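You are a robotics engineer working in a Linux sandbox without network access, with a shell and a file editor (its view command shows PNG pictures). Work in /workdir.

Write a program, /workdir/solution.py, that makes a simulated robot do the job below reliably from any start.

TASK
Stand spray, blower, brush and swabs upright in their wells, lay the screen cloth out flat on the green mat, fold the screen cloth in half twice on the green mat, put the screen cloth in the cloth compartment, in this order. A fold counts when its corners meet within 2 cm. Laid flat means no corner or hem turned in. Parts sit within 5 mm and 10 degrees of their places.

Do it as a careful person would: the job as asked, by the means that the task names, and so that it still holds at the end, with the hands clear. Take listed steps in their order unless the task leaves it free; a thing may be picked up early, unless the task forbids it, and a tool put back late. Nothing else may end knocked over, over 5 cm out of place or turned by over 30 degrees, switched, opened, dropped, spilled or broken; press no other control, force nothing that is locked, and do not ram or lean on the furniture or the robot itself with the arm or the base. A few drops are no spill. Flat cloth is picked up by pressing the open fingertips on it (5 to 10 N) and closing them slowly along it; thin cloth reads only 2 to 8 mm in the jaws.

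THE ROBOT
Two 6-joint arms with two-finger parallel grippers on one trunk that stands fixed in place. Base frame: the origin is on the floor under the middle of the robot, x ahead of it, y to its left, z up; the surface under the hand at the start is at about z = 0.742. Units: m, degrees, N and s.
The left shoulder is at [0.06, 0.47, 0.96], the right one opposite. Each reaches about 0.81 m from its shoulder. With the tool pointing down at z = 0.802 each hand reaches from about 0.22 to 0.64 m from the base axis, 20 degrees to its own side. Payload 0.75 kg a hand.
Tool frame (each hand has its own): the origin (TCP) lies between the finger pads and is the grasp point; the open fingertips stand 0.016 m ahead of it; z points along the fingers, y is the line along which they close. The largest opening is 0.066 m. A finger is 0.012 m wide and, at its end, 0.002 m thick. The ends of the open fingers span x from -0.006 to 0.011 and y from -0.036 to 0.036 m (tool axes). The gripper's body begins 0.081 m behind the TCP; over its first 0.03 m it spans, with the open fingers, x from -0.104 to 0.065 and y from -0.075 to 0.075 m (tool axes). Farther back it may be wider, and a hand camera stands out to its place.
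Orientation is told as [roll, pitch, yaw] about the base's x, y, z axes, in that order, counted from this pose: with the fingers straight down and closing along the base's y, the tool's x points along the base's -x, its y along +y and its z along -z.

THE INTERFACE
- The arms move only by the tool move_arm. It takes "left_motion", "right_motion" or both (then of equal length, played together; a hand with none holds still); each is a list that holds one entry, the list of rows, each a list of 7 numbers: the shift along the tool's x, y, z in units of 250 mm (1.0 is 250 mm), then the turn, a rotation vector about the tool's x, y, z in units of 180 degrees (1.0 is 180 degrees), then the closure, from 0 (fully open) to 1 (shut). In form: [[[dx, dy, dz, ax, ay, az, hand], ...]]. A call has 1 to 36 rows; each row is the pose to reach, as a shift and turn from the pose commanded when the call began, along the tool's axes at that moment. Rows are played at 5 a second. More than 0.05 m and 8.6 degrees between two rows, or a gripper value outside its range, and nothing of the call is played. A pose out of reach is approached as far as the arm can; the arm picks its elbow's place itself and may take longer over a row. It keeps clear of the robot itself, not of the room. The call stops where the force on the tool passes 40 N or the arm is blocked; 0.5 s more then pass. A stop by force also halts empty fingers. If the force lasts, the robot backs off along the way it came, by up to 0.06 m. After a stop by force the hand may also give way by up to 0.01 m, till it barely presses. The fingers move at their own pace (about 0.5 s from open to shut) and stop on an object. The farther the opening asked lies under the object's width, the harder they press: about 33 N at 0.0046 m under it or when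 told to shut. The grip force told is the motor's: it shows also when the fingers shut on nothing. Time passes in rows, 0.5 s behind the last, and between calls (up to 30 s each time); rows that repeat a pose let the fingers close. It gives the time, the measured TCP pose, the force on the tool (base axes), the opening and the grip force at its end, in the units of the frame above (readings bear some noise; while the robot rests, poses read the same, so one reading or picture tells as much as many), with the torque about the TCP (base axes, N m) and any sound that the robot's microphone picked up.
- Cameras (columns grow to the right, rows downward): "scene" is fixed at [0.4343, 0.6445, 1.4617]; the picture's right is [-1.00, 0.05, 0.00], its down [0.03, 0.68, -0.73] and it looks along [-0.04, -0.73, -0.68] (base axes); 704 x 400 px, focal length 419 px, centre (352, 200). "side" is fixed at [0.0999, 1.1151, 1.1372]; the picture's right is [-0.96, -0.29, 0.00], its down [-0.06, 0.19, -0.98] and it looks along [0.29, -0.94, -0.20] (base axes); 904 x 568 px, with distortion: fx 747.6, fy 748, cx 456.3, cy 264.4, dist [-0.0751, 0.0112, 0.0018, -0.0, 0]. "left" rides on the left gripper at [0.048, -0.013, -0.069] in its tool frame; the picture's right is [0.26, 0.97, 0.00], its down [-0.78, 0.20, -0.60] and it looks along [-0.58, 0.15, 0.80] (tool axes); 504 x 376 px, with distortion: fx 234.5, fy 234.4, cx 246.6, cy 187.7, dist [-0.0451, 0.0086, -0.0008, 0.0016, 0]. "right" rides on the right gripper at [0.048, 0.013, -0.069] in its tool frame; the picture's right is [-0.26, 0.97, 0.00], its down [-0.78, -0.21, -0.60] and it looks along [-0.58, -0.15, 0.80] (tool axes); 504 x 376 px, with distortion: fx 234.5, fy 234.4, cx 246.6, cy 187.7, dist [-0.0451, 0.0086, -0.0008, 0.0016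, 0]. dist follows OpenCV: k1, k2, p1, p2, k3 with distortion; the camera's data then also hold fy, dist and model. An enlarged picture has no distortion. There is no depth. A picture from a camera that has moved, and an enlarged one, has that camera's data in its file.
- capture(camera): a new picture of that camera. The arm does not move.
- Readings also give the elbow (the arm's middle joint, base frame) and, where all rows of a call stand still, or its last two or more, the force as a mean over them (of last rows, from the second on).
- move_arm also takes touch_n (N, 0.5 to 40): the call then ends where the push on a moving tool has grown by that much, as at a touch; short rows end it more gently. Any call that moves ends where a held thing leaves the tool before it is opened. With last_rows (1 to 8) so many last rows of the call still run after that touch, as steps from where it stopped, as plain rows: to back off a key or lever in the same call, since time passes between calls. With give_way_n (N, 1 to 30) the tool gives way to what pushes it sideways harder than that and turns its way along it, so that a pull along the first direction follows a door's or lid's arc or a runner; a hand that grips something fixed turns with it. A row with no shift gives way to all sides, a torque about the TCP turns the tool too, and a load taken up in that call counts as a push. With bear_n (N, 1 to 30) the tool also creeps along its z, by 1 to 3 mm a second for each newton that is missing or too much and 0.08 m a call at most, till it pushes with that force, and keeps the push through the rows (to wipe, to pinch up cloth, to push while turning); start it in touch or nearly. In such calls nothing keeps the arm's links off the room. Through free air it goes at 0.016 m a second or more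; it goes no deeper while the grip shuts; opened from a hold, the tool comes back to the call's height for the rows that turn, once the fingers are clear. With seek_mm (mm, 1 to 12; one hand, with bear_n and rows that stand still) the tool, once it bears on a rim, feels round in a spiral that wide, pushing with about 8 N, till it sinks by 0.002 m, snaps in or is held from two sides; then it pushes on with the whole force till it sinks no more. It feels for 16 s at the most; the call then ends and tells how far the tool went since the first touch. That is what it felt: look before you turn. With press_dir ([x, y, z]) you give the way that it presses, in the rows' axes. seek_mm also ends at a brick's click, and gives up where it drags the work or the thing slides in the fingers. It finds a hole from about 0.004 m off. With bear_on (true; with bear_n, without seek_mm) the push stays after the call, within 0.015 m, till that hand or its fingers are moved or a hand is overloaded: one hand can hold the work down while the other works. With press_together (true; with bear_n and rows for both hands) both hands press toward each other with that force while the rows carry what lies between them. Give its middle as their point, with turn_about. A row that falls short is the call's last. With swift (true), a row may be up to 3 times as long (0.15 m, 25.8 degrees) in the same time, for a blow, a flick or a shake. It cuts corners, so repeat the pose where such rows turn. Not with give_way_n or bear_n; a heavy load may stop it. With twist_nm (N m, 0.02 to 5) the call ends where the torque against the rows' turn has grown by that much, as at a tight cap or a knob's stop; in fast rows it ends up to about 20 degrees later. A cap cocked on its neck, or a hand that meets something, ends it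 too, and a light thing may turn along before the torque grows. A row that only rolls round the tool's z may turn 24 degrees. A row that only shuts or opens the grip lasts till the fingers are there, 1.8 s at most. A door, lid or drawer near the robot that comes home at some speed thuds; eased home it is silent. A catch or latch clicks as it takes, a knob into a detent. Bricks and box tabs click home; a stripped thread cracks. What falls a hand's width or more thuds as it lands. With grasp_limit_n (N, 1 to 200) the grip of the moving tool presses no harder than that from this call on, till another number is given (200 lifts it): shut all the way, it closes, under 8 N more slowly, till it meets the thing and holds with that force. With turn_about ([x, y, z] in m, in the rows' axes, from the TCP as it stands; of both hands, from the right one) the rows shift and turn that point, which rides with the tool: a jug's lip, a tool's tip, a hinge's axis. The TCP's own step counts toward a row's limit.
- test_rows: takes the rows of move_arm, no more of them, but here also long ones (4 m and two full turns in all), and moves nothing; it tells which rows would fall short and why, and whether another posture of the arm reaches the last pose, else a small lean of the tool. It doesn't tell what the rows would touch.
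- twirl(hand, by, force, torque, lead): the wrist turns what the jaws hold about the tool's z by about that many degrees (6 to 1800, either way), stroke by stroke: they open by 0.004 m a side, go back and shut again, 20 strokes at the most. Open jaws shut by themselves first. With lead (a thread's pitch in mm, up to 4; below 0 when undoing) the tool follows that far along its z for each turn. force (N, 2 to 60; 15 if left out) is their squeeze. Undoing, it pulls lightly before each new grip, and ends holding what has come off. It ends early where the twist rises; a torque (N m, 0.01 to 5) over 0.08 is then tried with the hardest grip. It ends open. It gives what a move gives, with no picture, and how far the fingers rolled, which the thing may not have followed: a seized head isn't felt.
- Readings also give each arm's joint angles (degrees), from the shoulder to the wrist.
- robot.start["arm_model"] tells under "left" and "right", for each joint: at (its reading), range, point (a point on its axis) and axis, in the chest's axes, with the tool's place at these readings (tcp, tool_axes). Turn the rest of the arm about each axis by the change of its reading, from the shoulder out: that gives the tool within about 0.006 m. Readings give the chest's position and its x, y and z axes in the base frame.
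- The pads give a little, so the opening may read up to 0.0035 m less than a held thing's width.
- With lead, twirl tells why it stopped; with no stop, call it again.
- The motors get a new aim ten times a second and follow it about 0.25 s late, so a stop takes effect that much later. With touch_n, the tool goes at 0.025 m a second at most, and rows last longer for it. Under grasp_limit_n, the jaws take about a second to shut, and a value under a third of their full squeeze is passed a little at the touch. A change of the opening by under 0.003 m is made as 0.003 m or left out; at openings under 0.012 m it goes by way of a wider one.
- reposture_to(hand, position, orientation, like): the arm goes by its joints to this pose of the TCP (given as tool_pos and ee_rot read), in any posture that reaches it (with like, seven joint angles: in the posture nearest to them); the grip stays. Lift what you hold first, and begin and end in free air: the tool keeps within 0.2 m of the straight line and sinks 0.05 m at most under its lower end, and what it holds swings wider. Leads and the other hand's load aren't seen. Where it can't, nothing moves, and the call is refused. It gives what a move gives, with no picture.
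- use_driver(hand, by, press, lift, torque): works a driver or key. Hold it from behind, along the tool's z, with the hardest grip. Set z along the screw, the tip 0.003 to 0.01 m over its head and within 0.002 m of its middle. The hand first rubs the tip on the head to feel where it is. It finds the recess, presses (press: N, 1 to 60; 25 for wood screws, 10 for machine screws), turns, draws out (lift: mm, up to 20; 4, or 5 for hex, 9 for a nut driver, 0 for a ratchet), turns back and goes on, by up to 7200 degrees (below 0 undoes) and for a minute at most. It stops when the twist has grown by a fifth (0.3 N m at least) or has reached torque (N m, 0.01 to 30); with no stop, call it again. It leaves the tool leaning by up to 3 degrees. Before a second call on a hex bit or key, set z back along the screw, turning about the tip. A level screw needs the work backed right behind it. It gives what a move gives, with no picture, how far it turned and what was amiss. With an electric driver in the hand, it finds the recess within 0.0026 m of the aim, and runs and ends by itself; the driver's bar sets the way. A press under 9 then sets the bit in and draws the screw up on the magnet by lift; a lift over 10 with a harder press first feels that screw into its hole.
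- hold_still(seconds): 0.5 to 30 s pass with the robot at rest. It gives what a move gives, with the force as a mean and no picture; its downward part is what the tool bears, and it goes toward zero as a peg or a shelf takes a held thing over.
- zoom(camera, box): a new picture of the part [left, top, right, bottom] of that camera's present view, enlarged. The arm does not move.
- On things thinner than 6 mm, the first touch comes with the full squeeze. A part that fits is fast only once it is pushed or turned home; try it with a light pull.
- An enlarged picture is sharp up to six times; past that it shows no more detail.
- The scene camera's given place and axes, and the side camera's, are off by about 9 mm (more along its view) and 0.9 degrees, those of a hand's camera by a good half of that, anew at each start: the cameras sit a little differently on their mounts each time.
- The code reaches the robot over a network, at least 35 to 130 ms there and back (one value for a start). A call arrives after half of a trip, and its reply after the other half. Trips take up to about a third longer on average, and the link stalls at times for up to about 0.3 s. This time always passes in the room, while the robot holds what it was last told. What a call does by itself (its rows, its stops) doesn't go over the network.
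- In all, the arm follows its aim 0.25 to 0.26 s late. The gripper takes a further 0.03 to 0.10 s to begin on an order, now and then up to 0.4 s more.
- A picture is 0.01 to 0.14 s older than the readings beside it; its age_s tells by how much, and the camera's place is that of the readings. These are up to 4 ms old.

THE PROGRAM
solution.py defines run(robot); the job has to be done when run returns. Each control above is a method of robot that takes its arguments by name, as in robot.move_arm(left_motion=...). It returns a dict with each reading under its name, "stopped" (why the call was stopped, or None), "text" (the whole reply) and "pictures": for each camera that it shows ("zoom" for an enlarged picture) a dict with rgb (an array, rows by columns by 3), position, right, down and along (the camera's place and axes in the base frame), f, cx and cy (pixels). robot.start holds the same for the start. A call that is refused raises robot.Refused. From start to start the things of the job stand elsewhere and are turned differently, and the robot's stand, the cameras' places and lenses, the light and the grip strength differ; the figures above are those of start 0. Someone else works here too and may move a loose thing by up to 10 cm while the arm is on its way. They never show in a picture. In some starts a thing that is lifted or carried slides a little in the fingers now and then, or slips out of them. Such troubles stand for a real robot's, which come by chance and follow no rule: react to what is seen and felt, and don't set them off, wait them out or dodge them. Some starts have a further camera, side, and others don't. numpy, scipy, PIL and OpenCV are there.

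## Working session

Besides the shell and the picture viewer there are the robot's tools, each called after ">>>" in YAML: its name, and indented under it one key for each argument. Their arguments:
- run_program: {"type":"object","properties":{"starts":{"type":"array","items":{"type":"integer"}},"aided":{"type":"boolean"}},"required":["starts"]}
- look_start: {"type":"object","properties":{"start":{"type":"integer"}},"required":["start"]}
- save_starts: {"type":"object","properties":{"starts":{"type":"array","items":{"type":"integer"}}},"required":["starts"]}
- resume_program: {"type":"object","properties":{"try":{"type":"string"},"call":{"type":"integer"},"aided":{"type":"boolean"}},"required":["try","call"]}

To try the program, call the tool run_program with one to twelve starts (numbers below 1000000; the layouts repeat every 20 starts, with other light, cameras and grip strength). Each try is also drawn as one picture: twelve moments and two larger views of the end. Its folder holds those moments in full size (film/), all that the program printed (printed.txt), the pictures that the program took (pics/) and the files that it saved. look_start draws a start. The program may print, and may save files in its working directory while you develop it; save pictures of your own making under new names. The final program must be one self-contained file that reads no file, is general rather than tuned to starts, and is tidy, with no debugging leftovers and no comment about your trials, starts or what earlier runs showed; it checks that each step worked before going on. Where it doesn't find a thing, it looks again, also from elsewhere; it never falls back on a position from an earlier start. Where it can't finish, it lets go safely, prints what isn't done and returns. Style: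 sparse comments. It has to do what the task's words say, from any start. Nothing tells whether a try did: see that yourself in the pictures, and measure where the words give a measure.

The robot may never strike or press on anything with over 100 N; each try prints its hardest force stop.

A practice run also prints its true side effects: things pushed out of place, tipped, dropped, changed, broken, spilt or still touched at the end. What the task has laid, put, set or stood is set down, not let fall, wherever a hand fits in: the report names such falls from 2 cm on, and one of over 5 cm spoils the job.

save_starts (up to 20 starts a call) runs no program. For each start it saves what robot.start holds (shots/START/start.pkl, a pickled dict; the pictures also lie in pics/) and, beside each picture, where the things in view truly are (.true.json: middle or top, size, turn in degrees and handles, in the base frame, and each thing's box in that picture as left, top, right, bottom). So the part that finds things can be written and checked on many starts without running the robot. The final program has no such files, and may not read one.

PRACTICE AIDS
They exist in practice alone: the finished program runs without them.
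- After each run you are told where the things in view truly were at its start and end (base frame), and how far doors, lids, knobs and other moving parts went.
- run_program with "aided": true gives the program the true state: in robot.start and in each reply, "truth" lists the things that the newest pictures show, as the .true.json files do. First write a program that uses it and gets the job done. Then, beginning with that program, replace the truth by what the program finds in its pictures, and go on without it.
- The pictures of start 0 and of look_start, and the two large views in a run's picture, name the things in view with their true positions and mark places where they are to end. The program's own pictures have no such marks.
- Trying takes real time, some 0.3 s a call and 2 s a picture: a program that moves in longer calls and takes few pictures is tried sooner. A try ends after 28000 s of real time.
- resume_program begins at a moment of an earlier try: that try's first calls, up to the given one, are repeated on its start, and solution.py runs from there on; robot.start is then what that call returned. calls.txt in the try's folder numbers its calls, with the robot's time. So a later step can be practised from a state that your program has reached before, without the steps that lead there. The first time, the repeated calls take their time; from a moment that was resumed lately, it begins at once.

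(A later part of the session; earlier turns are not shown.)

```bash
cd /workdir; cat src/f_wells.py
```

```text
# ---------------------------------------------------------------- putting the items into their wells

TRAVEL_Z = 0.92
HOVER = 0.09
GRIP_FORCE = 20
TABLE_END = -0.505
WELL_DEPTH = CASE_Z - FLOOR_Z
# How far aside each try at a well aims; every third also feels round for it.
TRIES = [(0, 0), (0, 0), (0, 0), (0, 0.002), (0, -0.002), (0, 0), (0.002, 0), (-0.002, 0), (0, 0)]
LOOKOUTS = [(0.56, 0.24), (0.42, 0.28), (0.46, -0.08), (0.44, -0.42), (0.66, 0.05), (0.66, -0.3)]


def hand_boxes(opening):
    """Low and high corners, in tool axes, of boxes around the body, the camera and the fingers."""
    boxes = [((-0.104, -0.075, -0.3), (0.065, 0.075, -0.081)), ((0.028, -0.04, -0.09), (0.07, 0.04, -0.05))]
    for back in np.arange(0.006, 0.1, 0.012):
        half = opening / 2 + 0.003 + 0.42 * back
        boxes.append(((-0.006 - 0.1 * back, -half, TIP - back - 0.006), (0.009 + 0.1 * back, half, TIP - back + 0.006)))
    return np.moveaxis(np.array(boxes), 1, 0)


def room(poses, opening, points):
    """The least distance that the hand keeps from these points, and its body and camera from the table."""
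    low, high = hand_boxes(opening)
    least = 0.05
    for position, axes in poses:
        local = ((points[norm(points - position) < 0.24] - position) @ axes)[:, None]
        lowest = position[2] + np.minimum(low[:2] * axes[2], high[:2] * axes[2]).sum(1).min()
        least = min(least, lowest - MAT_Z, np.maximum(low - local, local - high).max(2).min(initial=1))
    return least


def backed(pose, distance):
    return pose[0] - distance * pose[1][:, 2], pose[1]


def way_in(pose):
    """From travelling height to a pose, the last stretch along the fingers."""
    hover = backed(pose, HOVER)
    return [raised(hover, max(0.0, TRAVEL_Z - hover[0][2])), hover, backed(pose, HOVER / 2), pose]


def heap_in(views):
    """Points that are yellow in every view that shows them."""
    points = np.moveaxis(np.mgrid[0.22:0.7:0.012, -0.3:0.5:0.012, 0.75:0.83:0.012], 0, -1).reshape(-1, 3)
    shown = np.array([view.shows(points) for view in views])
    yellow = np.array([sample(yellowness(view), view.project(points), 0) > 0.5 for view in views])
    return points[(yellow | ~shown).all(0) & (yellow & shown).any(0)] - 0.012 * UP


def fixtures(mat):
    """Points on the robot's platform, and on the wall, the tester box and its leaning sign around the mat."""
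    platform = np.mgrid[0.17:0.17:1j, -0.56:0.56:0.02, 0.775:0.835:4j].reshape(3, -1).T
    wall = np.mgrid[-0.36:0.44:0.02, TABLE_END:TABLE_END:1j, 0.75:1.2:0.02].reshape(3, -1).T
    tester = np.mgrid[0.127:0.235:12j, 0.545:0.8:30j, 0.77:0.81:5j].reshape(3, -1).T
    sign = np.linspace((0.235, 0, 0.77), (0.395, 0, 1.0), 20)[:, None] + np.outer(np.arange(0.44, 0.8, 0.015), (0, 1, 0))
    return np.r_[platform, np.r_[wall, tester, sign.reshape(-1, 3)] + at(mat.centre, 0)]


class Packer:
    """Brings each item to where the right hand can take it from above, and stands it in its well."""

    def __init__(self, rig, mat, items):
        self.rig, self.mat, self.items = rig, mat, items
        self.case, self.heap, self.fixed = None, np.zeros((0, 3)), fixtures(mat)
        self.held, self.refuge, self.tried = None, None, []

    def loose(self):
        return [item for item in self.items if not item.packed]

    def obstacles(self, item):
        corners = self.case.corners(CASE_Z)
        return np.concatenate([self.heap, self.fixed, *np.linspace(corners, np.roll(corners, 1, 0), 20)] + [
            other.surface(other.foot, other.axis, 0.01) for other in self.items if other is not item and other.foot is not None])

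    def go_look(self, side, spot, distance):
        rig, other = self.rig, HANDS[side == "left"]
        spot = spot[0], max(spot[1], self.mat.centre[1] + TABLE_END + 0.12)
        rig.lift(*HANDS, height=TRAVEL_Z)
        rig.move(speed=0.22, closures={side: 0.0} if self.held is None else None,
                 **{side: rig.vantage(side, at(spot, TABLE_Z), distance), other: rig.parked(other)})
        return rig.look(side)

    def find_case(self):
        """Finds the case by its empty wells or, once they are filled, by the items. Gives the view."""
        loose, packed = self.loose(), [item for item in self.items if item.packed]
        for aside in ((0, 0), (0.08, 0.06), (-0.02, -0.1)):
            if len(loose) > 1:
                spot = self.mat.point([0.0, -0.335]) if self.case is None else self.case.point([0.04, 0])
                view = self.go_look("right", spot + aside, 0.3)
                case, rating = Case.rough(view, loose, packed).fit(view, loose, (0.005, 0.005, 0.002, 1.5), packed, outline=True)
            else:
                view = self.go_look("right", self.case.point([-0.025, 0.015]) + aside, 0.35)
                case, rating = Case.rough(view, loose, packed).fit_items(view, packed)
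            log("case", case.centre, case.yaw, case.z, rating)
            if rating > LIKELY:
                self.set_case(case)
                return view
        raise GiveUp("the kit case was not found")

    def set_case(self, case):
        self.case = case
        for item in self.items:
            if item.packed:
                item.foot = case.well(item) - WELL_DEPTH * UP

    def knows_others(self, item):
        return all(other.sure for other in self.loose() if other is not item)

    def survey(self, item):
        """Finds this item, and on the way the other loose ones and the heap of cloth."""
        spots = LOOKOUTS if item.foot is None else [item.foot[:2]] + LOOKOUTS
        views, best = [], (0.0,)
        for spot in spots:
            views.append(self.go_look("left" if spot[1] > 0 else "right", spot, 0.42))
            pair = [views[-1], self.rig.look("scene")]
            if len(views) == 1 and (spot[1] > 0 or not len(self.heap)):
                self.heap = heap_in(pair)
            for other in self.loose():
                if other is item or other.foot is None or spot[1] > 0:
                    found = other.find(pair)
                    if other is item:
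                        best = max(best, found, key=lambda place: place[0])
                    elif found[0] > (LIKELY if other.foot is None else SURE):
                        other.foot, other.axis, other.sure = *found[1:], found[0] > SURE
            if best[0] > SURE and (len(views) > 1 or self.knows_others(item)):
                break
        if best[0] < LIKELY:
            raise GiveUp(f"the {item.name} was not found")
        item.foot, item.axis = best[1:]

    def grips(self, item, side):
        """Poses in which this hand could take the item, each with its cost."""
        arm, centre = self.rig.arms[side], item.foot + item.grip * item.axis
        out = arm.outward(centre)
        if item.axis[2] > 0.7:
            return [((centre, facing(out + swing, lean)), abs(swing) / 60 + abs(lean - 25) / 25)
                    for swing in range(-90, 91, 15) for lean in (0, 15, 20, 26, 33, 40, 48, 56, 64)]
        grips = []
        for lean, spin, roll in itertools.product((40, 32, 26, 20, 10, 0, -15, -30, -45), (180, 0), (0, 12, -12, 24, -24)):
            axes = rotation(np.radians(roll) * item.axis) @ facing(bearing(-item.axis), lean, spin)
            short = max(0.0, TIP + (0.002 + abs(axes[2, :2]) @ (0.006, item.radius + 0.011) - item.radius) / -axes[2, 2])
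            if short < TIP - 0.003:
                grips.append((backed((centre, axes), short),
                              abs(lean - 32) / 20 if lean >= 20 and spin and not roll else 4 + (abs(lean) + 2 * abs(roll)) / 20))
        return grips

    def drops(self, item, side, grip):
        """Poses on the mat at which to let go: upright where the grip allows it, else lying in a handier way."""
        arm, right = self.rig.arms[side], self.rig.arms["right"]
        foot, axis = (item.foot - grip[0]) @ grip[1], item.axis @ grip[1]
        upright = axis[2] < -0.3 and axis[0] < 0.1 and (item.axis[2] > 0.7 or abs(grip[1][2, 1]) < 0.1)
        for local in itertools.product((-0.04, -0.08, -0.12, 0.0), (0.06, 0.02, 0.1, -0.04) if upright else (0.06, 0.0, 0.11, -0.05)):
            spot = self.mat.point(local)
            out = arm.outward(spot)
            if upright:
                if all(right.can(pose) for pose in way_in((at(spot, MAT_Z + item.grip), facing(90)))):
                    for swing in (0, 25, -25):
                        axes = facing(out + swing, np.degrees(np.arctan2(-axis[0], -axis[2])))
                        yield at(spot, MAT_Z) - axes @ foot, axes
            else:
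                for heading in (105, -5, 125):
                    turn, centre = yawed(heading - bearing(-item.axis)), item.foot + item.grip * item.axis
                    yield at(spot, centre[2] + MAT_Z - TABLE_Z) + turn @ (grip[0] - centre), turn @ grip[1]

    def route(self, item, side, grip, drop, opening, obstacles):
        """A way from grip to drop that clears everything, or None. It runs low only if all other items have been found."""
        arm, body = self.rig.arms[side], (item.surface(item.foot, item.axis, 0.012) - grip[0]) @ grip[1]
        if not all(arm.can(pose) for pose in way_in(drop)) or room(way_in(drop), opening, obstacles) < 0.016:
            return None
        for height in sorted((0.015, 0.04, 0.07, 0.1, 0.145), reverse=not self.knows_others(item)):
            route = [raised(grip, height), raised(drop, height)]
            poses = route[:1] + arm.line(*route, 14)
            points = np.array([position + body @ axes.T for position, axes in poses])
            near = obstacles[obstacles[:, 2] > points[..., 2].min() - 0.015]
            if (points[..., 2].min() > MAT_Z + 0.008 and all(arm.can(pose) for pose in poses)
                    and room(poses[1:], item.width, obstacles) > 0.012
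                    and (not len(near) or cKDTree(near).query(points[1:].reshape(-1, 3))[0].min() > 0.016)):
                return route + [raised(drop, 0.012)]
        return None

    def plan(self, item):
        """The clearest way to bring the item onto the mat: its room, side, opening, grip and route; or None."""
        obstacles, choices = self.obstacles(item), []
        for side in HANDS:
            for grip, cost in self.grips(item, side):
                if all(self.rig.arms[side].can(pose) for pose in way_in(grip)):
                    cost += sum(norm(point - grip[0]) < 0.012 and norm(turn_between(axes, grip[1])) < 0.4 for point, axes in self.tried)
                    for play in (0.02, 0.012):
                        opening = min(JAW, 2 * item.radius + play)
                        clear = room(way_in(grip), opening, obstacles)
                        choices.append((cost + 2 * (play < 0.02) + 400 * max(0.0, 0.016 - clear), clear, side, opening, grip))
        for _, clear, side, opening, grip in sorted(choices, key=lambda choice: choice[0])[:60]:
            for drop in self.drops(item, side, grip):
                route = self.route(item, side, grip, drop, opening, obstacles)
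                if route:
                    return clear, side, opening, grip, route
        return None

    def take(self, item, side, grip, opening):
        """Looks at the item once more from close by and grips it. Gives how far it was from where it was thought."""
        rig, arm, other = self.rig, self.rig.arms[side], HANDS[side == "left"]
        rig.lift(*HANDS, height=TRAVEL_Z)
        if norm(rig.arms[other].goal[0] - grip[0]) < 0.35:
            rig.park(other)
        if rig.move(speed=0.22, closures={side: 0.0}, **{side: way_in(grip)[:2]}):
            raise Lost
        view = rig.look(side)
        rating, foot, axis = item.on_table(item.foot, item.axis, [view], 0.006)
        note("hover", rig, item=item, place=(foot, axis), view=view, rating=rating)
        if rating < LIKELY + (0.05 if norm(foot - item.foot) > 0.004 else -0.05) or norm(foot - item.foot) > 0.02:
            raise Lost
        turn = yawed(bearing(axis) - bearing(item.axis)) if axis[2] < 0.7 else np.eye(3)
        grip, shift = (foot + turn @ (grip[0] - item.foot), turn @ grip[1]), foot - item.foot
        item.foot, item.axis = foot, axis
        if rig.move(speed=0.07, closures={side: 1 - opening / JAW}, **{side: [backed(grip, HOVER - 0.01), grip]}):
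            self.fixed = np.r_[self.fixed, tip_of(arm.pose) + np.outer((-0.5, 0.5), opening * grip[1][:, 1])]
            rig.move(**{side: backed(arm.goal, 0.04)})
            raise Lost
        rig.settle(side)
        rig.jaws({side: 0.0}, grasp_limit_n=GRIP_FORCE)
        position, axes = arm.pose
        self.held, self.refuge = ((foot - position) @ axes, axis @ axes), grip
        log("gripped", item.name, side, arm.gap, rig.reply[side + "_finger_force"], self.held)
        self.check_grip(item, side)
        return shift

    def check_grip(self, item, side):
        """Keeps track of where the held item is, and of whether it still is held."""
        position, axes = self.rig.arms[side].pose
        item.foot, item.axis = position + axes @ self.held[0], axes @ self.held[1]
        if not 0.4 * item.width < self.rig.arms[side].gap < 2 * item.radius + 0.004:
            raise Lost

    def carry(self, item, side, route, speed=0.14):
        stopped = self.rig.move(speed=speed, **{side: route})
        self.check_grip(item, side)
        if stopped:
            raise Lost

    def see_in_hand(self, item, side):
        view = self.rig.look(side)
        position, axes = view.tool
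        self.check_grip(item, side)
        freedom = np.r_[shifts([item.axis, np.cross(item.axis, axes[:, 1]), axes[:, 1]], (0.005, 0.0025, 0.001)),
                        turns([axes[:, 1], np.cross(item.axis, axes[:, 1])], (3, 0.7))]
        for width in (1, 3):
            rating, foot, axis = item.fit(item.foot, item.axis, [view], freedom * width, 0.06)
            note("held", self.rig, item=item, place=(foot, axis), view=view, rating=rating)
            if rating > LIKELY + 0.05:
                item.foot, item.axis, self.held = foot, axis, ((foot - position) @ axes, axis @ axes)
                return view
        raise Lost

    def standing(self, foot, axes):
        """The pose, turned about like this, at which the held item stands upright on this spot."""
        axes = upright_to(axes @ self.held[1]).T @ axes
        return foot - axes @ self.held[0], axes

    def let_go(self, item, side, play=0.016):
        rig, arm = self.rig, self.rig.arms[side]
        rig.jaws({side: min(JAW, 2 * item.radius + play)}, rows=4, grasp_limit_n=200)
        self.held = None
        rig.move(speed=0.12, **{side: way_in(arm.goal)[1::-1]})

    def set_down(self, item):
        """Puts the item back, if a hand still holds it, and opens that hand."""
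        for side, arm in self.rig.arms.items():
            if arm.closure > 0.9:
                if arm.gap > 0.008:
                    height = max(arm.goal[0][2], self.refuge[0][2] + 0.05)
                    self.rig.move(speed=0.1, **{side: [(at(pose[0], height), pose[1]) for pose in (arm.goal, self.refuge)]
                                                + [raised(self.refuge, 0.025)]})
                    self.rig.press(side, 3, rows=15)
                self.let_go(item, side)

    def bring(self, item, side, opening, grip, route):
        rig = self.rig
        self.tried.append(grip)
        shift = self.take(item, side, grip, opening)
        self.carry(item, side, [(route[0][0] + shift, route[0][1])] + route[1:])
        drop = self.refuge = raised(route[-1], -0.012)
        self.see_in_hand(item, side)
        if item.axis[2] > 0.7:
            drop = self.standing(at(item.foot, MAT_Z), drop[1])
        self.carry(item, side, [raised(drop, 0.012), raised(drop, 0.004)], 0.06)
        rig.settle(side)
        rig.press(side, 3, rows=6)
        self.check_grip(item, side)
        note("stood", rig, item=item)
        self.let_go(item, side)

    def aim(self, item):
        """With the item in hand beside its well, gives where the well is."""
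        others = [other for other in self.items if other.packed] + [item]
        for _ in range(3):
            axes = facing(90 + self.case.yaw)
            beside = at(self.case.point(item.well + [-0.045, 0.012]), self.case.z + 0.016)
            self.carry(item, "right", self.standing(beside, axes))
            view = self.see_in_hand(item, "right")
            case, rating = self.case.fit(view, self.loose(), (0.003, 0.003, 0.001, 0.5), others)
            close, match = case.fit(view, [item], (0.001, 0.001, 0.0001, 0.01), others)
            note("well", self.rig, item=item, case=close, view=view, rating=(rating, match))
            if min(rating, match) > LIKELY and item.foot[2] > case.z + 0.004:
                self.set_case(case)
                return close.well(item)
            if min(rating, match) <= LIKELY:
                self.find_case()
                self.cross_case(item)
        raise Lost

    def cross_case(self, item):
        over = at(self.case.point([0.0, item.well[1] + 0.012]), self.case.z + 0.018)
        self.carry(item, "right", [self.standing(at(item.foot, max(item.foot[2], over[2])), self.rig.arms["right"].goal[1]),
                                   self.standing(over, facing(90 + self.case.yaw))])

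    def push_in(self, item, well, **options):
        """Presses the item down and gives how deep it then is in the well."""
        self.rig.press("right", 4, rows=8, **options)
        self.check_grip(item, "right")
        note("in", self.rig, item=item, well=well)
        return well[2] - item.foot[2]

    def insert(self, item):
        rig, arm = self.rig, self.rig.arms["right"]
        self.carry(item, "right", raised(arm.goal, 0.02), 0.08)
        self.see_in_hand(item, "right")
        self.cross_case(item)
        for attempt, aside in enumerate(TRIES):
            well, axes = self.aim(item) + at(aside, 0), facing(90 + self.case.yaw)
            self.carry(item, "right", self.standing(well + 0.017 * UP, axes), 0.08)
            rig.home_in("right", [self.standing(well + height * UP, axes) for height in (0.013, 0.01, 0.007, 0.004, -0.005)])
            depth = self.push_in(item, well)
            if depth < 0.004 and attempt % 3 == 2:
                depth = self.push_in(item, well, seek_mm=4)
            if 0.004 < depth < WELL_DEPTH - 0.005:
                depth = self.push_in(item, well)
            if depth > 0.008:
                return self.let_go(item, "right", 0.012)
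            self.carry(item, "right", raised(arm.goal, depth + 0.016), 0.06)
        raise Lost

    def seated(self, item, view):
        """Whether the item is seen to stand in its well."""
        home = self.case.well(item) - WELL_DEPTH * UP
        rating, item.foot, item.axis = item.fit(home, UP, [view], np.r_[shifts(np.eye(3), (0.0015, 0.0015, 0.005)),
                                                                      turns(np.eye(3)[:2], (2, 2))], 0.06)
        note("seated", self.rig, item=item, place=(item.foot, item.axis), view=view, rating=rating, well=home)
        return rating > LIKELY - 0.1 and self.in_well(item)

    def in_well(self, item):
        return abs(item.foot + WELL_DEPTH * UP - self.case.well(item)).max() < 0.008 and item.axis[2] > np.cos(np.radians(8))

    def step(self, item):
        """One move that brings the item nearer to its well."""
        grip = (item.foot + item.grip * item.axis, facing(90 + self.case.yaw))
        opening = min(JAW, 2 * item.radius + 0.016)
        if (item.axis[2] > 0.96 and all(self.rig.arms["right"].can(pose) for pose in way_in(grip))
                and room(way_in(grip), opening, self.obstacles(item)) > 0.004):
            self.take(item, "right", grip, opening)
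            self.insert(item)
            item.packed = self.seated(item, self.rig.look("right"))
            if not item.packed:
                raise Lost
            return
        plan = self.plan(item)
        if plan is None:
            raise Lost
        log("plan", item.name, plan[:3], plan[3][0], lean_of(plan[3]), [p[0] for p in plan[4]])
        self.bring(item, *plan[1:])

    def pack(self, item):
        known = False
        for _ in range(12):
            if not known:
                self.survey(item)
                if self.in_well(item):
                    item.packed = True
                    return
            try:
                self.step(item)
                known = True
            except Lost:
                log("LOST", item.name, traceback.format_exc().split("\n")[-6:-2])
                known = False
                self.set_down(item)
            if item.packed:
                return
        raise GiveUp(f"the {item.name} could not be stood in its well")

    def confirm(self, view):
        """Stands those items in their wells again that are no longer seen there."""
        for item in self.items:
            item.packed = self.seated(item, view)
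        for item in self.loose():
            self.pack(item)
```

```bash
cd /workdir; cat src/g_fingers.py src/i_folds.py
```

```text
# ---------------------------------------------------------------- taking and putting down cloth

PINCH = 0.043
PINCH_FORCE = 7
EMPTY = 0.0006
SIGN = {"left": 1, "right": -1}

Grip = namedtuple("Grip", "cost pose way")


def other_than(side):
    return HANDS[side == "left"]


def tipped(point, axes):
    """The pose with the fingertips at this point."""
    return point - TIP * axes[:, 2], axes


def pitched(pose, way, degrees):
    """The pose turned about its fingertips, so that they point more to this way."""
    return tipped(tip_of(pose), rotation(np.radians(-degrees) * at(left_of(way), 0)) @ pose[1])


class Fingers:
    """The two hands as they take, carry and put down cloth."""

    def __init__(self, rig, obstacles):
        self.rig, self.arms, self.obstacles = rig, rig.arms, obstacles
        self.misses = 0

    def holding(self):
        return [side for side in HANDS if self.arms[side].closure > 0.9]

    def tip(self, side):
        return tip_of(self.arms[side].pose)

    def pose(self, side, point, yaw):
        pose = self.arms[side].reach(point, yaw, ahead=TIP)
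        if pose is None:
            raise Lost
        return pose

    def grips(self, side, spots, keys=(), swings=(0, 20, -20)):
        """Grips at these spots from which the keys, as (point, turn), can be reached; the best first."""
        arm, grips = self.arms[side], []
        for (cost, middle, way), swing, turn in itertools.product(spots, swings, (90, -90)):
            closing = bearing(way) + swing
            pose = arm.level(at(middle, CLOTH_Z), closing + turn)
            if pose is None or middle[0] < 0.262 or room([pose, raised(pose, 0.05)], PINCH, self.obstacles) < 0.006:
                continue
            route = [pose, arm.reach(pose[0] + 0.12 * UP, closing + turn)]
            route += [arm.reach(key, closing + turn + more, ahead=TIP) for key, more in keys]
            if all(route):
                rolls = np.array([wrap(arm.yaw(step) - arm.outward(step[0])) for step in route])
                if abs(np.diff(rolls)).max() < 170:
                    grips.append(Grip(cost + abs(swing) / 10 + lean_of(pose) / 20 + abs(rolls).max() / 120, pose, towards(closing)))
        return sorted(grips, key=lambda grip: grip.cost)

    def approach(self, sheet, poses, opening, height, reach=0.01):
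        """Checks from close by where the cloth is, and brings the open fingers down to this height over the poses."""
        rig, over = self.rig, {side: self.arms[side].above(pose, 0.12) for side, pose in poses.items()}
        closures = dict.fromkeys(poses, 1 - opening / JAW)
        if rig.move(speed=0.22, closures=closures, **over):
            rig.park(*poses)
            if rig.move(speed=0.22, closures=closures, **over):
                raise Lost
        if sheet:
            poses = {side: (pose[0] + at(sheet.shift_in(rig.look(side), tip_of(pose)[:2], reach), 0), pose[1])
                     for side, pose in poses.items()}
        stopped = rig.move(speed=0.14, **{side: raised(pose, height + 0.02) for side, pose in poses.items()})
        rig.settle(*poses, within=0.0015)
        log("  settled", [(s, ((a.pose[0] - a.goal[0]) * 1000).round(1), np.degrees(a.joints - a.wanted).round(1), a.aim_known) for s, a in self.arms.items() if s in poses])
        if stopped or any(norm(self.arms[side].pose[0] - self.arms[side].goal[0]) > 0.008 for side in poses):
            raise Lost
        rig.move(speed=0.06, relax=False, **{side: raised(pose, height) for side, pose in poses.items()})

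    def pinch(self, sheet, grips, opening=PINCH, height=0.002, tries=3):
        """Presses the open fingertips on the cloth and closes them. A hand that misses tries again farther in."""
        self.misses += 1
        for attempt in range(tries):
            self.approach(sheet, {side: (grip.pose[0] + at(grip.way, 0) * 0.004 * attempt, grip.pose[1])
                                  for side, grip in grips.items()}, opening, height, 0.03 if attempt else 0.01)
            for side in grips:
                self.rig.press(side, PINCH_FORCE, bear_on=True)
            for side in grips:
                for rows in (6, 2, 2):
                    if not self.rig.press(side, PINCH_FORCE, 0.0, rows=rows):
                        break
            goals = {side: self.arms[side].goal for side in grips}
            for lift in (0.004, 0.018):
                self.rig.move(speed=0.06, **{side: raised(goal, lift) for side, goal in goals.items()})
            log("pinched", [(side, self.arms[side].gap) for side in grips])
            grips = {side: grip for side, grip in grips.items() if self.arms[side].gap < EMPTY}
            if not grips:
                self.misses = 0
                return
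        raise Lost

    def scoop(self, sheet, edge, way, opening=0.036):
        """Takes all layers at an edge with the right hand: one finger stays on them while the other sweeps in."""
        arm = self.arms["right"]
        pose = arm.level(at(edge + way * (opening / 2 - 0.006), CLOTH_Z), bearing(way) - 90)
        if pose is None:
            raise Lost
        self.approach(sheet, {"right": pitched(pose, way, 3)}, opening, 0.002)
        if self.rub({"right": way * opening / 2}, np.linspace(opening, 0, 9)[1:], PINCH_FORCE):
            self.rig.press("right", PINCH_FORCE, 0.0, rows=2)
        self.carry(0.06, right=[raised(arm.goal, 0.004), raised(arm.goal, 0.014)])
        log("scooped", arm.gap, (self.tip("right")[:2] - edge) @ way)

    def carry(self, speed, **routes):
        stopped = self.rig.move(speed=speed, **routes)
        if stopped or any(self.arms[side].gap < EMPTY for side in routes):
            raise Lost

    def rub(self, shifts, openings, force):
        """Presses each hand on the mat and slides it by its shift, through these openings. Gives the reason of a stop."""
        plans = {}
        for side, shift in shifts.items():
            arm = self.arms[side]
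            self.rig.press(side, force, bear_on=True)
            plans[side] = [(arm.inverse(arm.aim[0] + at(shift, 0) * row / len(openings), arm.aim[1], arm.wanted), 1 - opening / JAW)
                           for row, opening in enumerate(openings, 1)]
        aside = {"press_dir": (-UP @ arm.aim[1]).tolist()} if len(shifts) == 1 else {}
        stopped = self.rig.send(plans, bear_n=force, **aside)
        for side in shifts:
            arm = self.arms[side]
            arm.aim = (at(arm.aim[0], arm.forward(arm.joints)[0][2]), arm.aim[1])
            arm.goal, arm.wanted, arm.aim_known = arm.pose, arm.joints, False
        return stopped

    def release(self, *sides, opening=0.03):
        if sides:
            self.rig.jaws(dict.fromkeys(sides, opening), rows=3)
            self.rig.lift(*sides)

    def put_down(self):
        """Lays down whatever still hangs from a hand, and lifts both hands clear."""
        self.release(*[side for side in self.holding() if self.arms[side].gap < EMPTY])
        sides = self.holding()
        high = [side for side in sides if self.tip(side)[2] > MAT_Z + 0.04]
        if len(sides) == 1 and high:
            self.rig.park(other_than(sides[0]))
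        routes = {side: self.arms[side].reach(np.array([0.45, SIGN[side] * 0.12 - 0.05, MAT_Z + 0.015]),
                                              self.arms[side].yaw(self.arms[side].goal), ahead=TIP) for side in high}
        if routes and all(routes.values()):
            self.rig.move(**routes)
        self.release(*sides)
        self.rig.lift(*HANDS)
# ---------------------------------------------------------------- folding and stowing the cloth

HALF = CLOTH / 2
ROUNDS = 30
# How far the sides of a flat cloth may be off in length and in straightness.
FLAT = (0.012, 0.0105)
CLOTH_STEPS = ["lay the cloth out flat", "fold it once", "fold it a second time", "put it in its compartment"]
FOLD = [(0.0, 0.157), (0.07, 0.147), (0.02, 0.122), (-0.087, 0.04), (-0.127, 0.012)]
# In a thinner grip only one of the two layers is pleated, and it comes down so far ahead of the other.
TWO_PLEATS = 0.0043
LAG = 0.019
TOP_PINCH = 0.037
# The fingertips' y from the case's middle, their height and their pitch as the packet is drawn over the wall.
OVER_THE_WALL = [(0.21, 0.035, 20), (0.15, 0.05, 20), (0.09, 0.052, 20), (0.03, 0.04, 20)]


class Folder(Spreader):
    """Spreads the cloth, folds it from far to near and from right to left, and draws it into the case."""

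    def __init__(self, fingers, mat, packer):
        super().__init__(fingers, mat)
        self.packer, self.done, self.tolerance, self.fold = packer, 0, np.array(FLAT), Lay(mat, FOLD)

    def lies_as(self, sheet, depth, width, within):
        """Whether the cloth lies on the mat, about square to it, as a rectangle of this size."""
        log("misfit", depth, width, np.round(sheet.misfit(depth, width), 4), round(sheet.box.yaw, 1))
        return ((np.array(sheet.misfit(depth, width)) < within).all() and abs(sheet.box.yaw) < 15
                and (abs(self.mat.local(sheet.outline)) < self.mat.size / 2 + HALO).all())

    def fold_first(self, sheet):
        """Pinches the cloth up at the middles of its sides, so that it hangs doubled, and lays it down so."""
        options, turn = {}, self.fold.frame.yaw - sheet.box.yaw
        for side, (near, far) in zip(HANDS[::-1], sheet.corners().swapaxes(0, 1)):
            middle = (near + far) / 2 - SIGN[side] * 0.014 * sheet.box.axes[1]
            options[side] = self.fingers.grips(side, [(0, middle, unit(far - near))], (), (0,))
        grips = self.pair_up(options, turn, self.fold)
        if grips is None:
            return self.step(sheet)
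        self.fingers.pinch(sheet, grips, 0.04, tries=1)
        self.done = 2
        self.hang_and_lay(turn, self.fold)

    def fold_second(self, strip):
        """Scoops up the right end and carries it over onto the left one, where it unrolls ahead of the fingers."""
        fingers, (start, end) = self.fingers, strip.corners().mean(0)
        way = unit(end - start)
        self.rig.park("left")
        fingers.scoop(strip, start + HALO * way, way)
        self.done, self.around, self.trail = 3, end - HALF / 2 * way, unit([1, 1])
        tip, yaw, uneven = fingers.tip("right")[:2], bearing(way) - 90, self.rig.arms["right"].gap < TWO_PLEATS
        inset = (tip - start) @ way
        length = norm(end - start) - 2 * inset - (LAG if uneven else 0.002)
        note("scooped", self.rig, pts=around(at(tip, 0.76), 0.09))
        arc = [at(tip + way * length * (1 - np.cos(angle)) / 2, MAT_Z + 0.018 + 0.062 * np.sin(angle))
               for angle in np.radians([25, 50, 75, 100, 125, 150, 180])]
        fingers.carry(0.1, right=[fingers.pose("right", point, yaw) for point in arc])
        self.rig.jaws({"right": 0.022}, rows=3)
        self.rig.move(speed=0.08, right=[fingers.pose("right", arc[-1] + at(way * (inset + far), high), yaw)
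                                         for far, high in ((0.004, 0.01), (0.034, 0.08))])
        note("flipped", self.rig, pts=around(at(self.around, 0.75), 0.1))
        if uneven:
            self.draw_top(end, way, 0.021 * way - 0.007 * left_of(way))

    def draw_top(self, end, way, shift):
        """Pinches up the top layer alone near the packet's open end, moves it, and rubs the pleat open again."""
        fingers = self.fingers
        grips = fingers.grips("right", [(0, end - 0.062 * way - 0.024 * left_of(way), way)], (), (0,))
        if grips:
            fingers.pinch(None, {"right": grips[0]}, TOP_PINCH, 0.008)
            note("pinched", self.rig, pts=around(at(self.around, 0.75), 0.1))
            moved, yaw = fingers.tip("right") + at(shift, 0), bearing(way) - 90
            fingers.carry(0.05, right=[fingers.pose("right", point, yaw) for point in (moved, at(moved, MAT_Z + 0.008))])
            note("moved", self.rig, pts=around(at(self.around, 0.75), 0.1))
            fingers.rub({"right": 0 * way}, np.linspace(0, TOP_PINCH + 0.004, 8)[1:], 4)
            self.rig.lift("right")
            note("evened", self.rig, pts=around(at(self.around, 0.75), 0.1))

    def stow(self, packet):
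        """Scoops the packet up by its fold and draws it low over the case's wall. Gives whether it lies inside."""
        fingers, packer = self.fingers, self.packer
        packer.find_case()
        fingers.obstacles = packer.obstacles(None)
        case, (start, end) = packer.case, packet.corners().mean(0)
        way = unit(end - start)
        fingers.scoop(packet, start + HALO * way, way)
        last = HALF / 2 - 0.007 - (end - fingers.tip("right")[:2]) @ way
        note("scooped", self.rig, pts=around(fingers.tip("right"), 0.1))
        self.around, self.trail = case.point(COMPARTMENT), None
        fingers.carry(0.08, right=[tipped(at(case.point([COMPARTMENT[0], y]), FLOOR_Z + height), facing(case.yaw + 90, pitch, -90))
                                   for y, height, pitch in OVER_THE_WALL + [(last, 0.03, 10), (last, 0.018, 10)]])
        note("inside", self.rig, pts=around(at(self.around, 0.76), 0.1))
        fingers.release("right", opening=0.035)
        view = packer.find_case()
        packet = sheet_in([view, self.rig.look("scene")], FLOOR_Z + 0.007)
        packer.confirm(view)
        if packet is None:
            return False
        packet.views = [view, view]
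        note("stowed", self.rig, packet)
        log("off", packer.case.local(packet.box.centre) - COMPARTMENT, packet.box.yaw - packer.case.yaw, packet.misfit(HALF, HALF))
        return (abs(packer.case.local(packet.outline) - COMPARTMENT).max() < COMPARTMENT_SIZE / 2
                and abs(packet.box.size - HALF).max() < 0.025)

    def work(self):
        for _ in range(ROUNDS):
            sheet = self.look()
            with contextlib.suppress(Lost):
                if self.done == 3 and self.lies_as(sheet, HALF, HALF, 0.03):
                    if self.stow(sheet):
                        return
                elif self.done == 2 and self.lies_as(sheet, HALF, CLOTH, 0.025):
                    self.fold_second(sheet)
                elif self.lies_as(sheet, CLOTH, CLOTH, self.tolerance):
                    self.done = 1
                    self.fold_first(sheet)
                else:
                    self.done = 0
                    if max(sheet.misfit(CLOTH, CLOTH)) < 0.03:
                        self.tolerance = np.minimum(self.tolerance + 0.002, 1.5 * np.array(FLAT))
                    self.step(sheet)
            self.fingers.put_down()
        raise GiveUp("the cloth could not be folded")
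```

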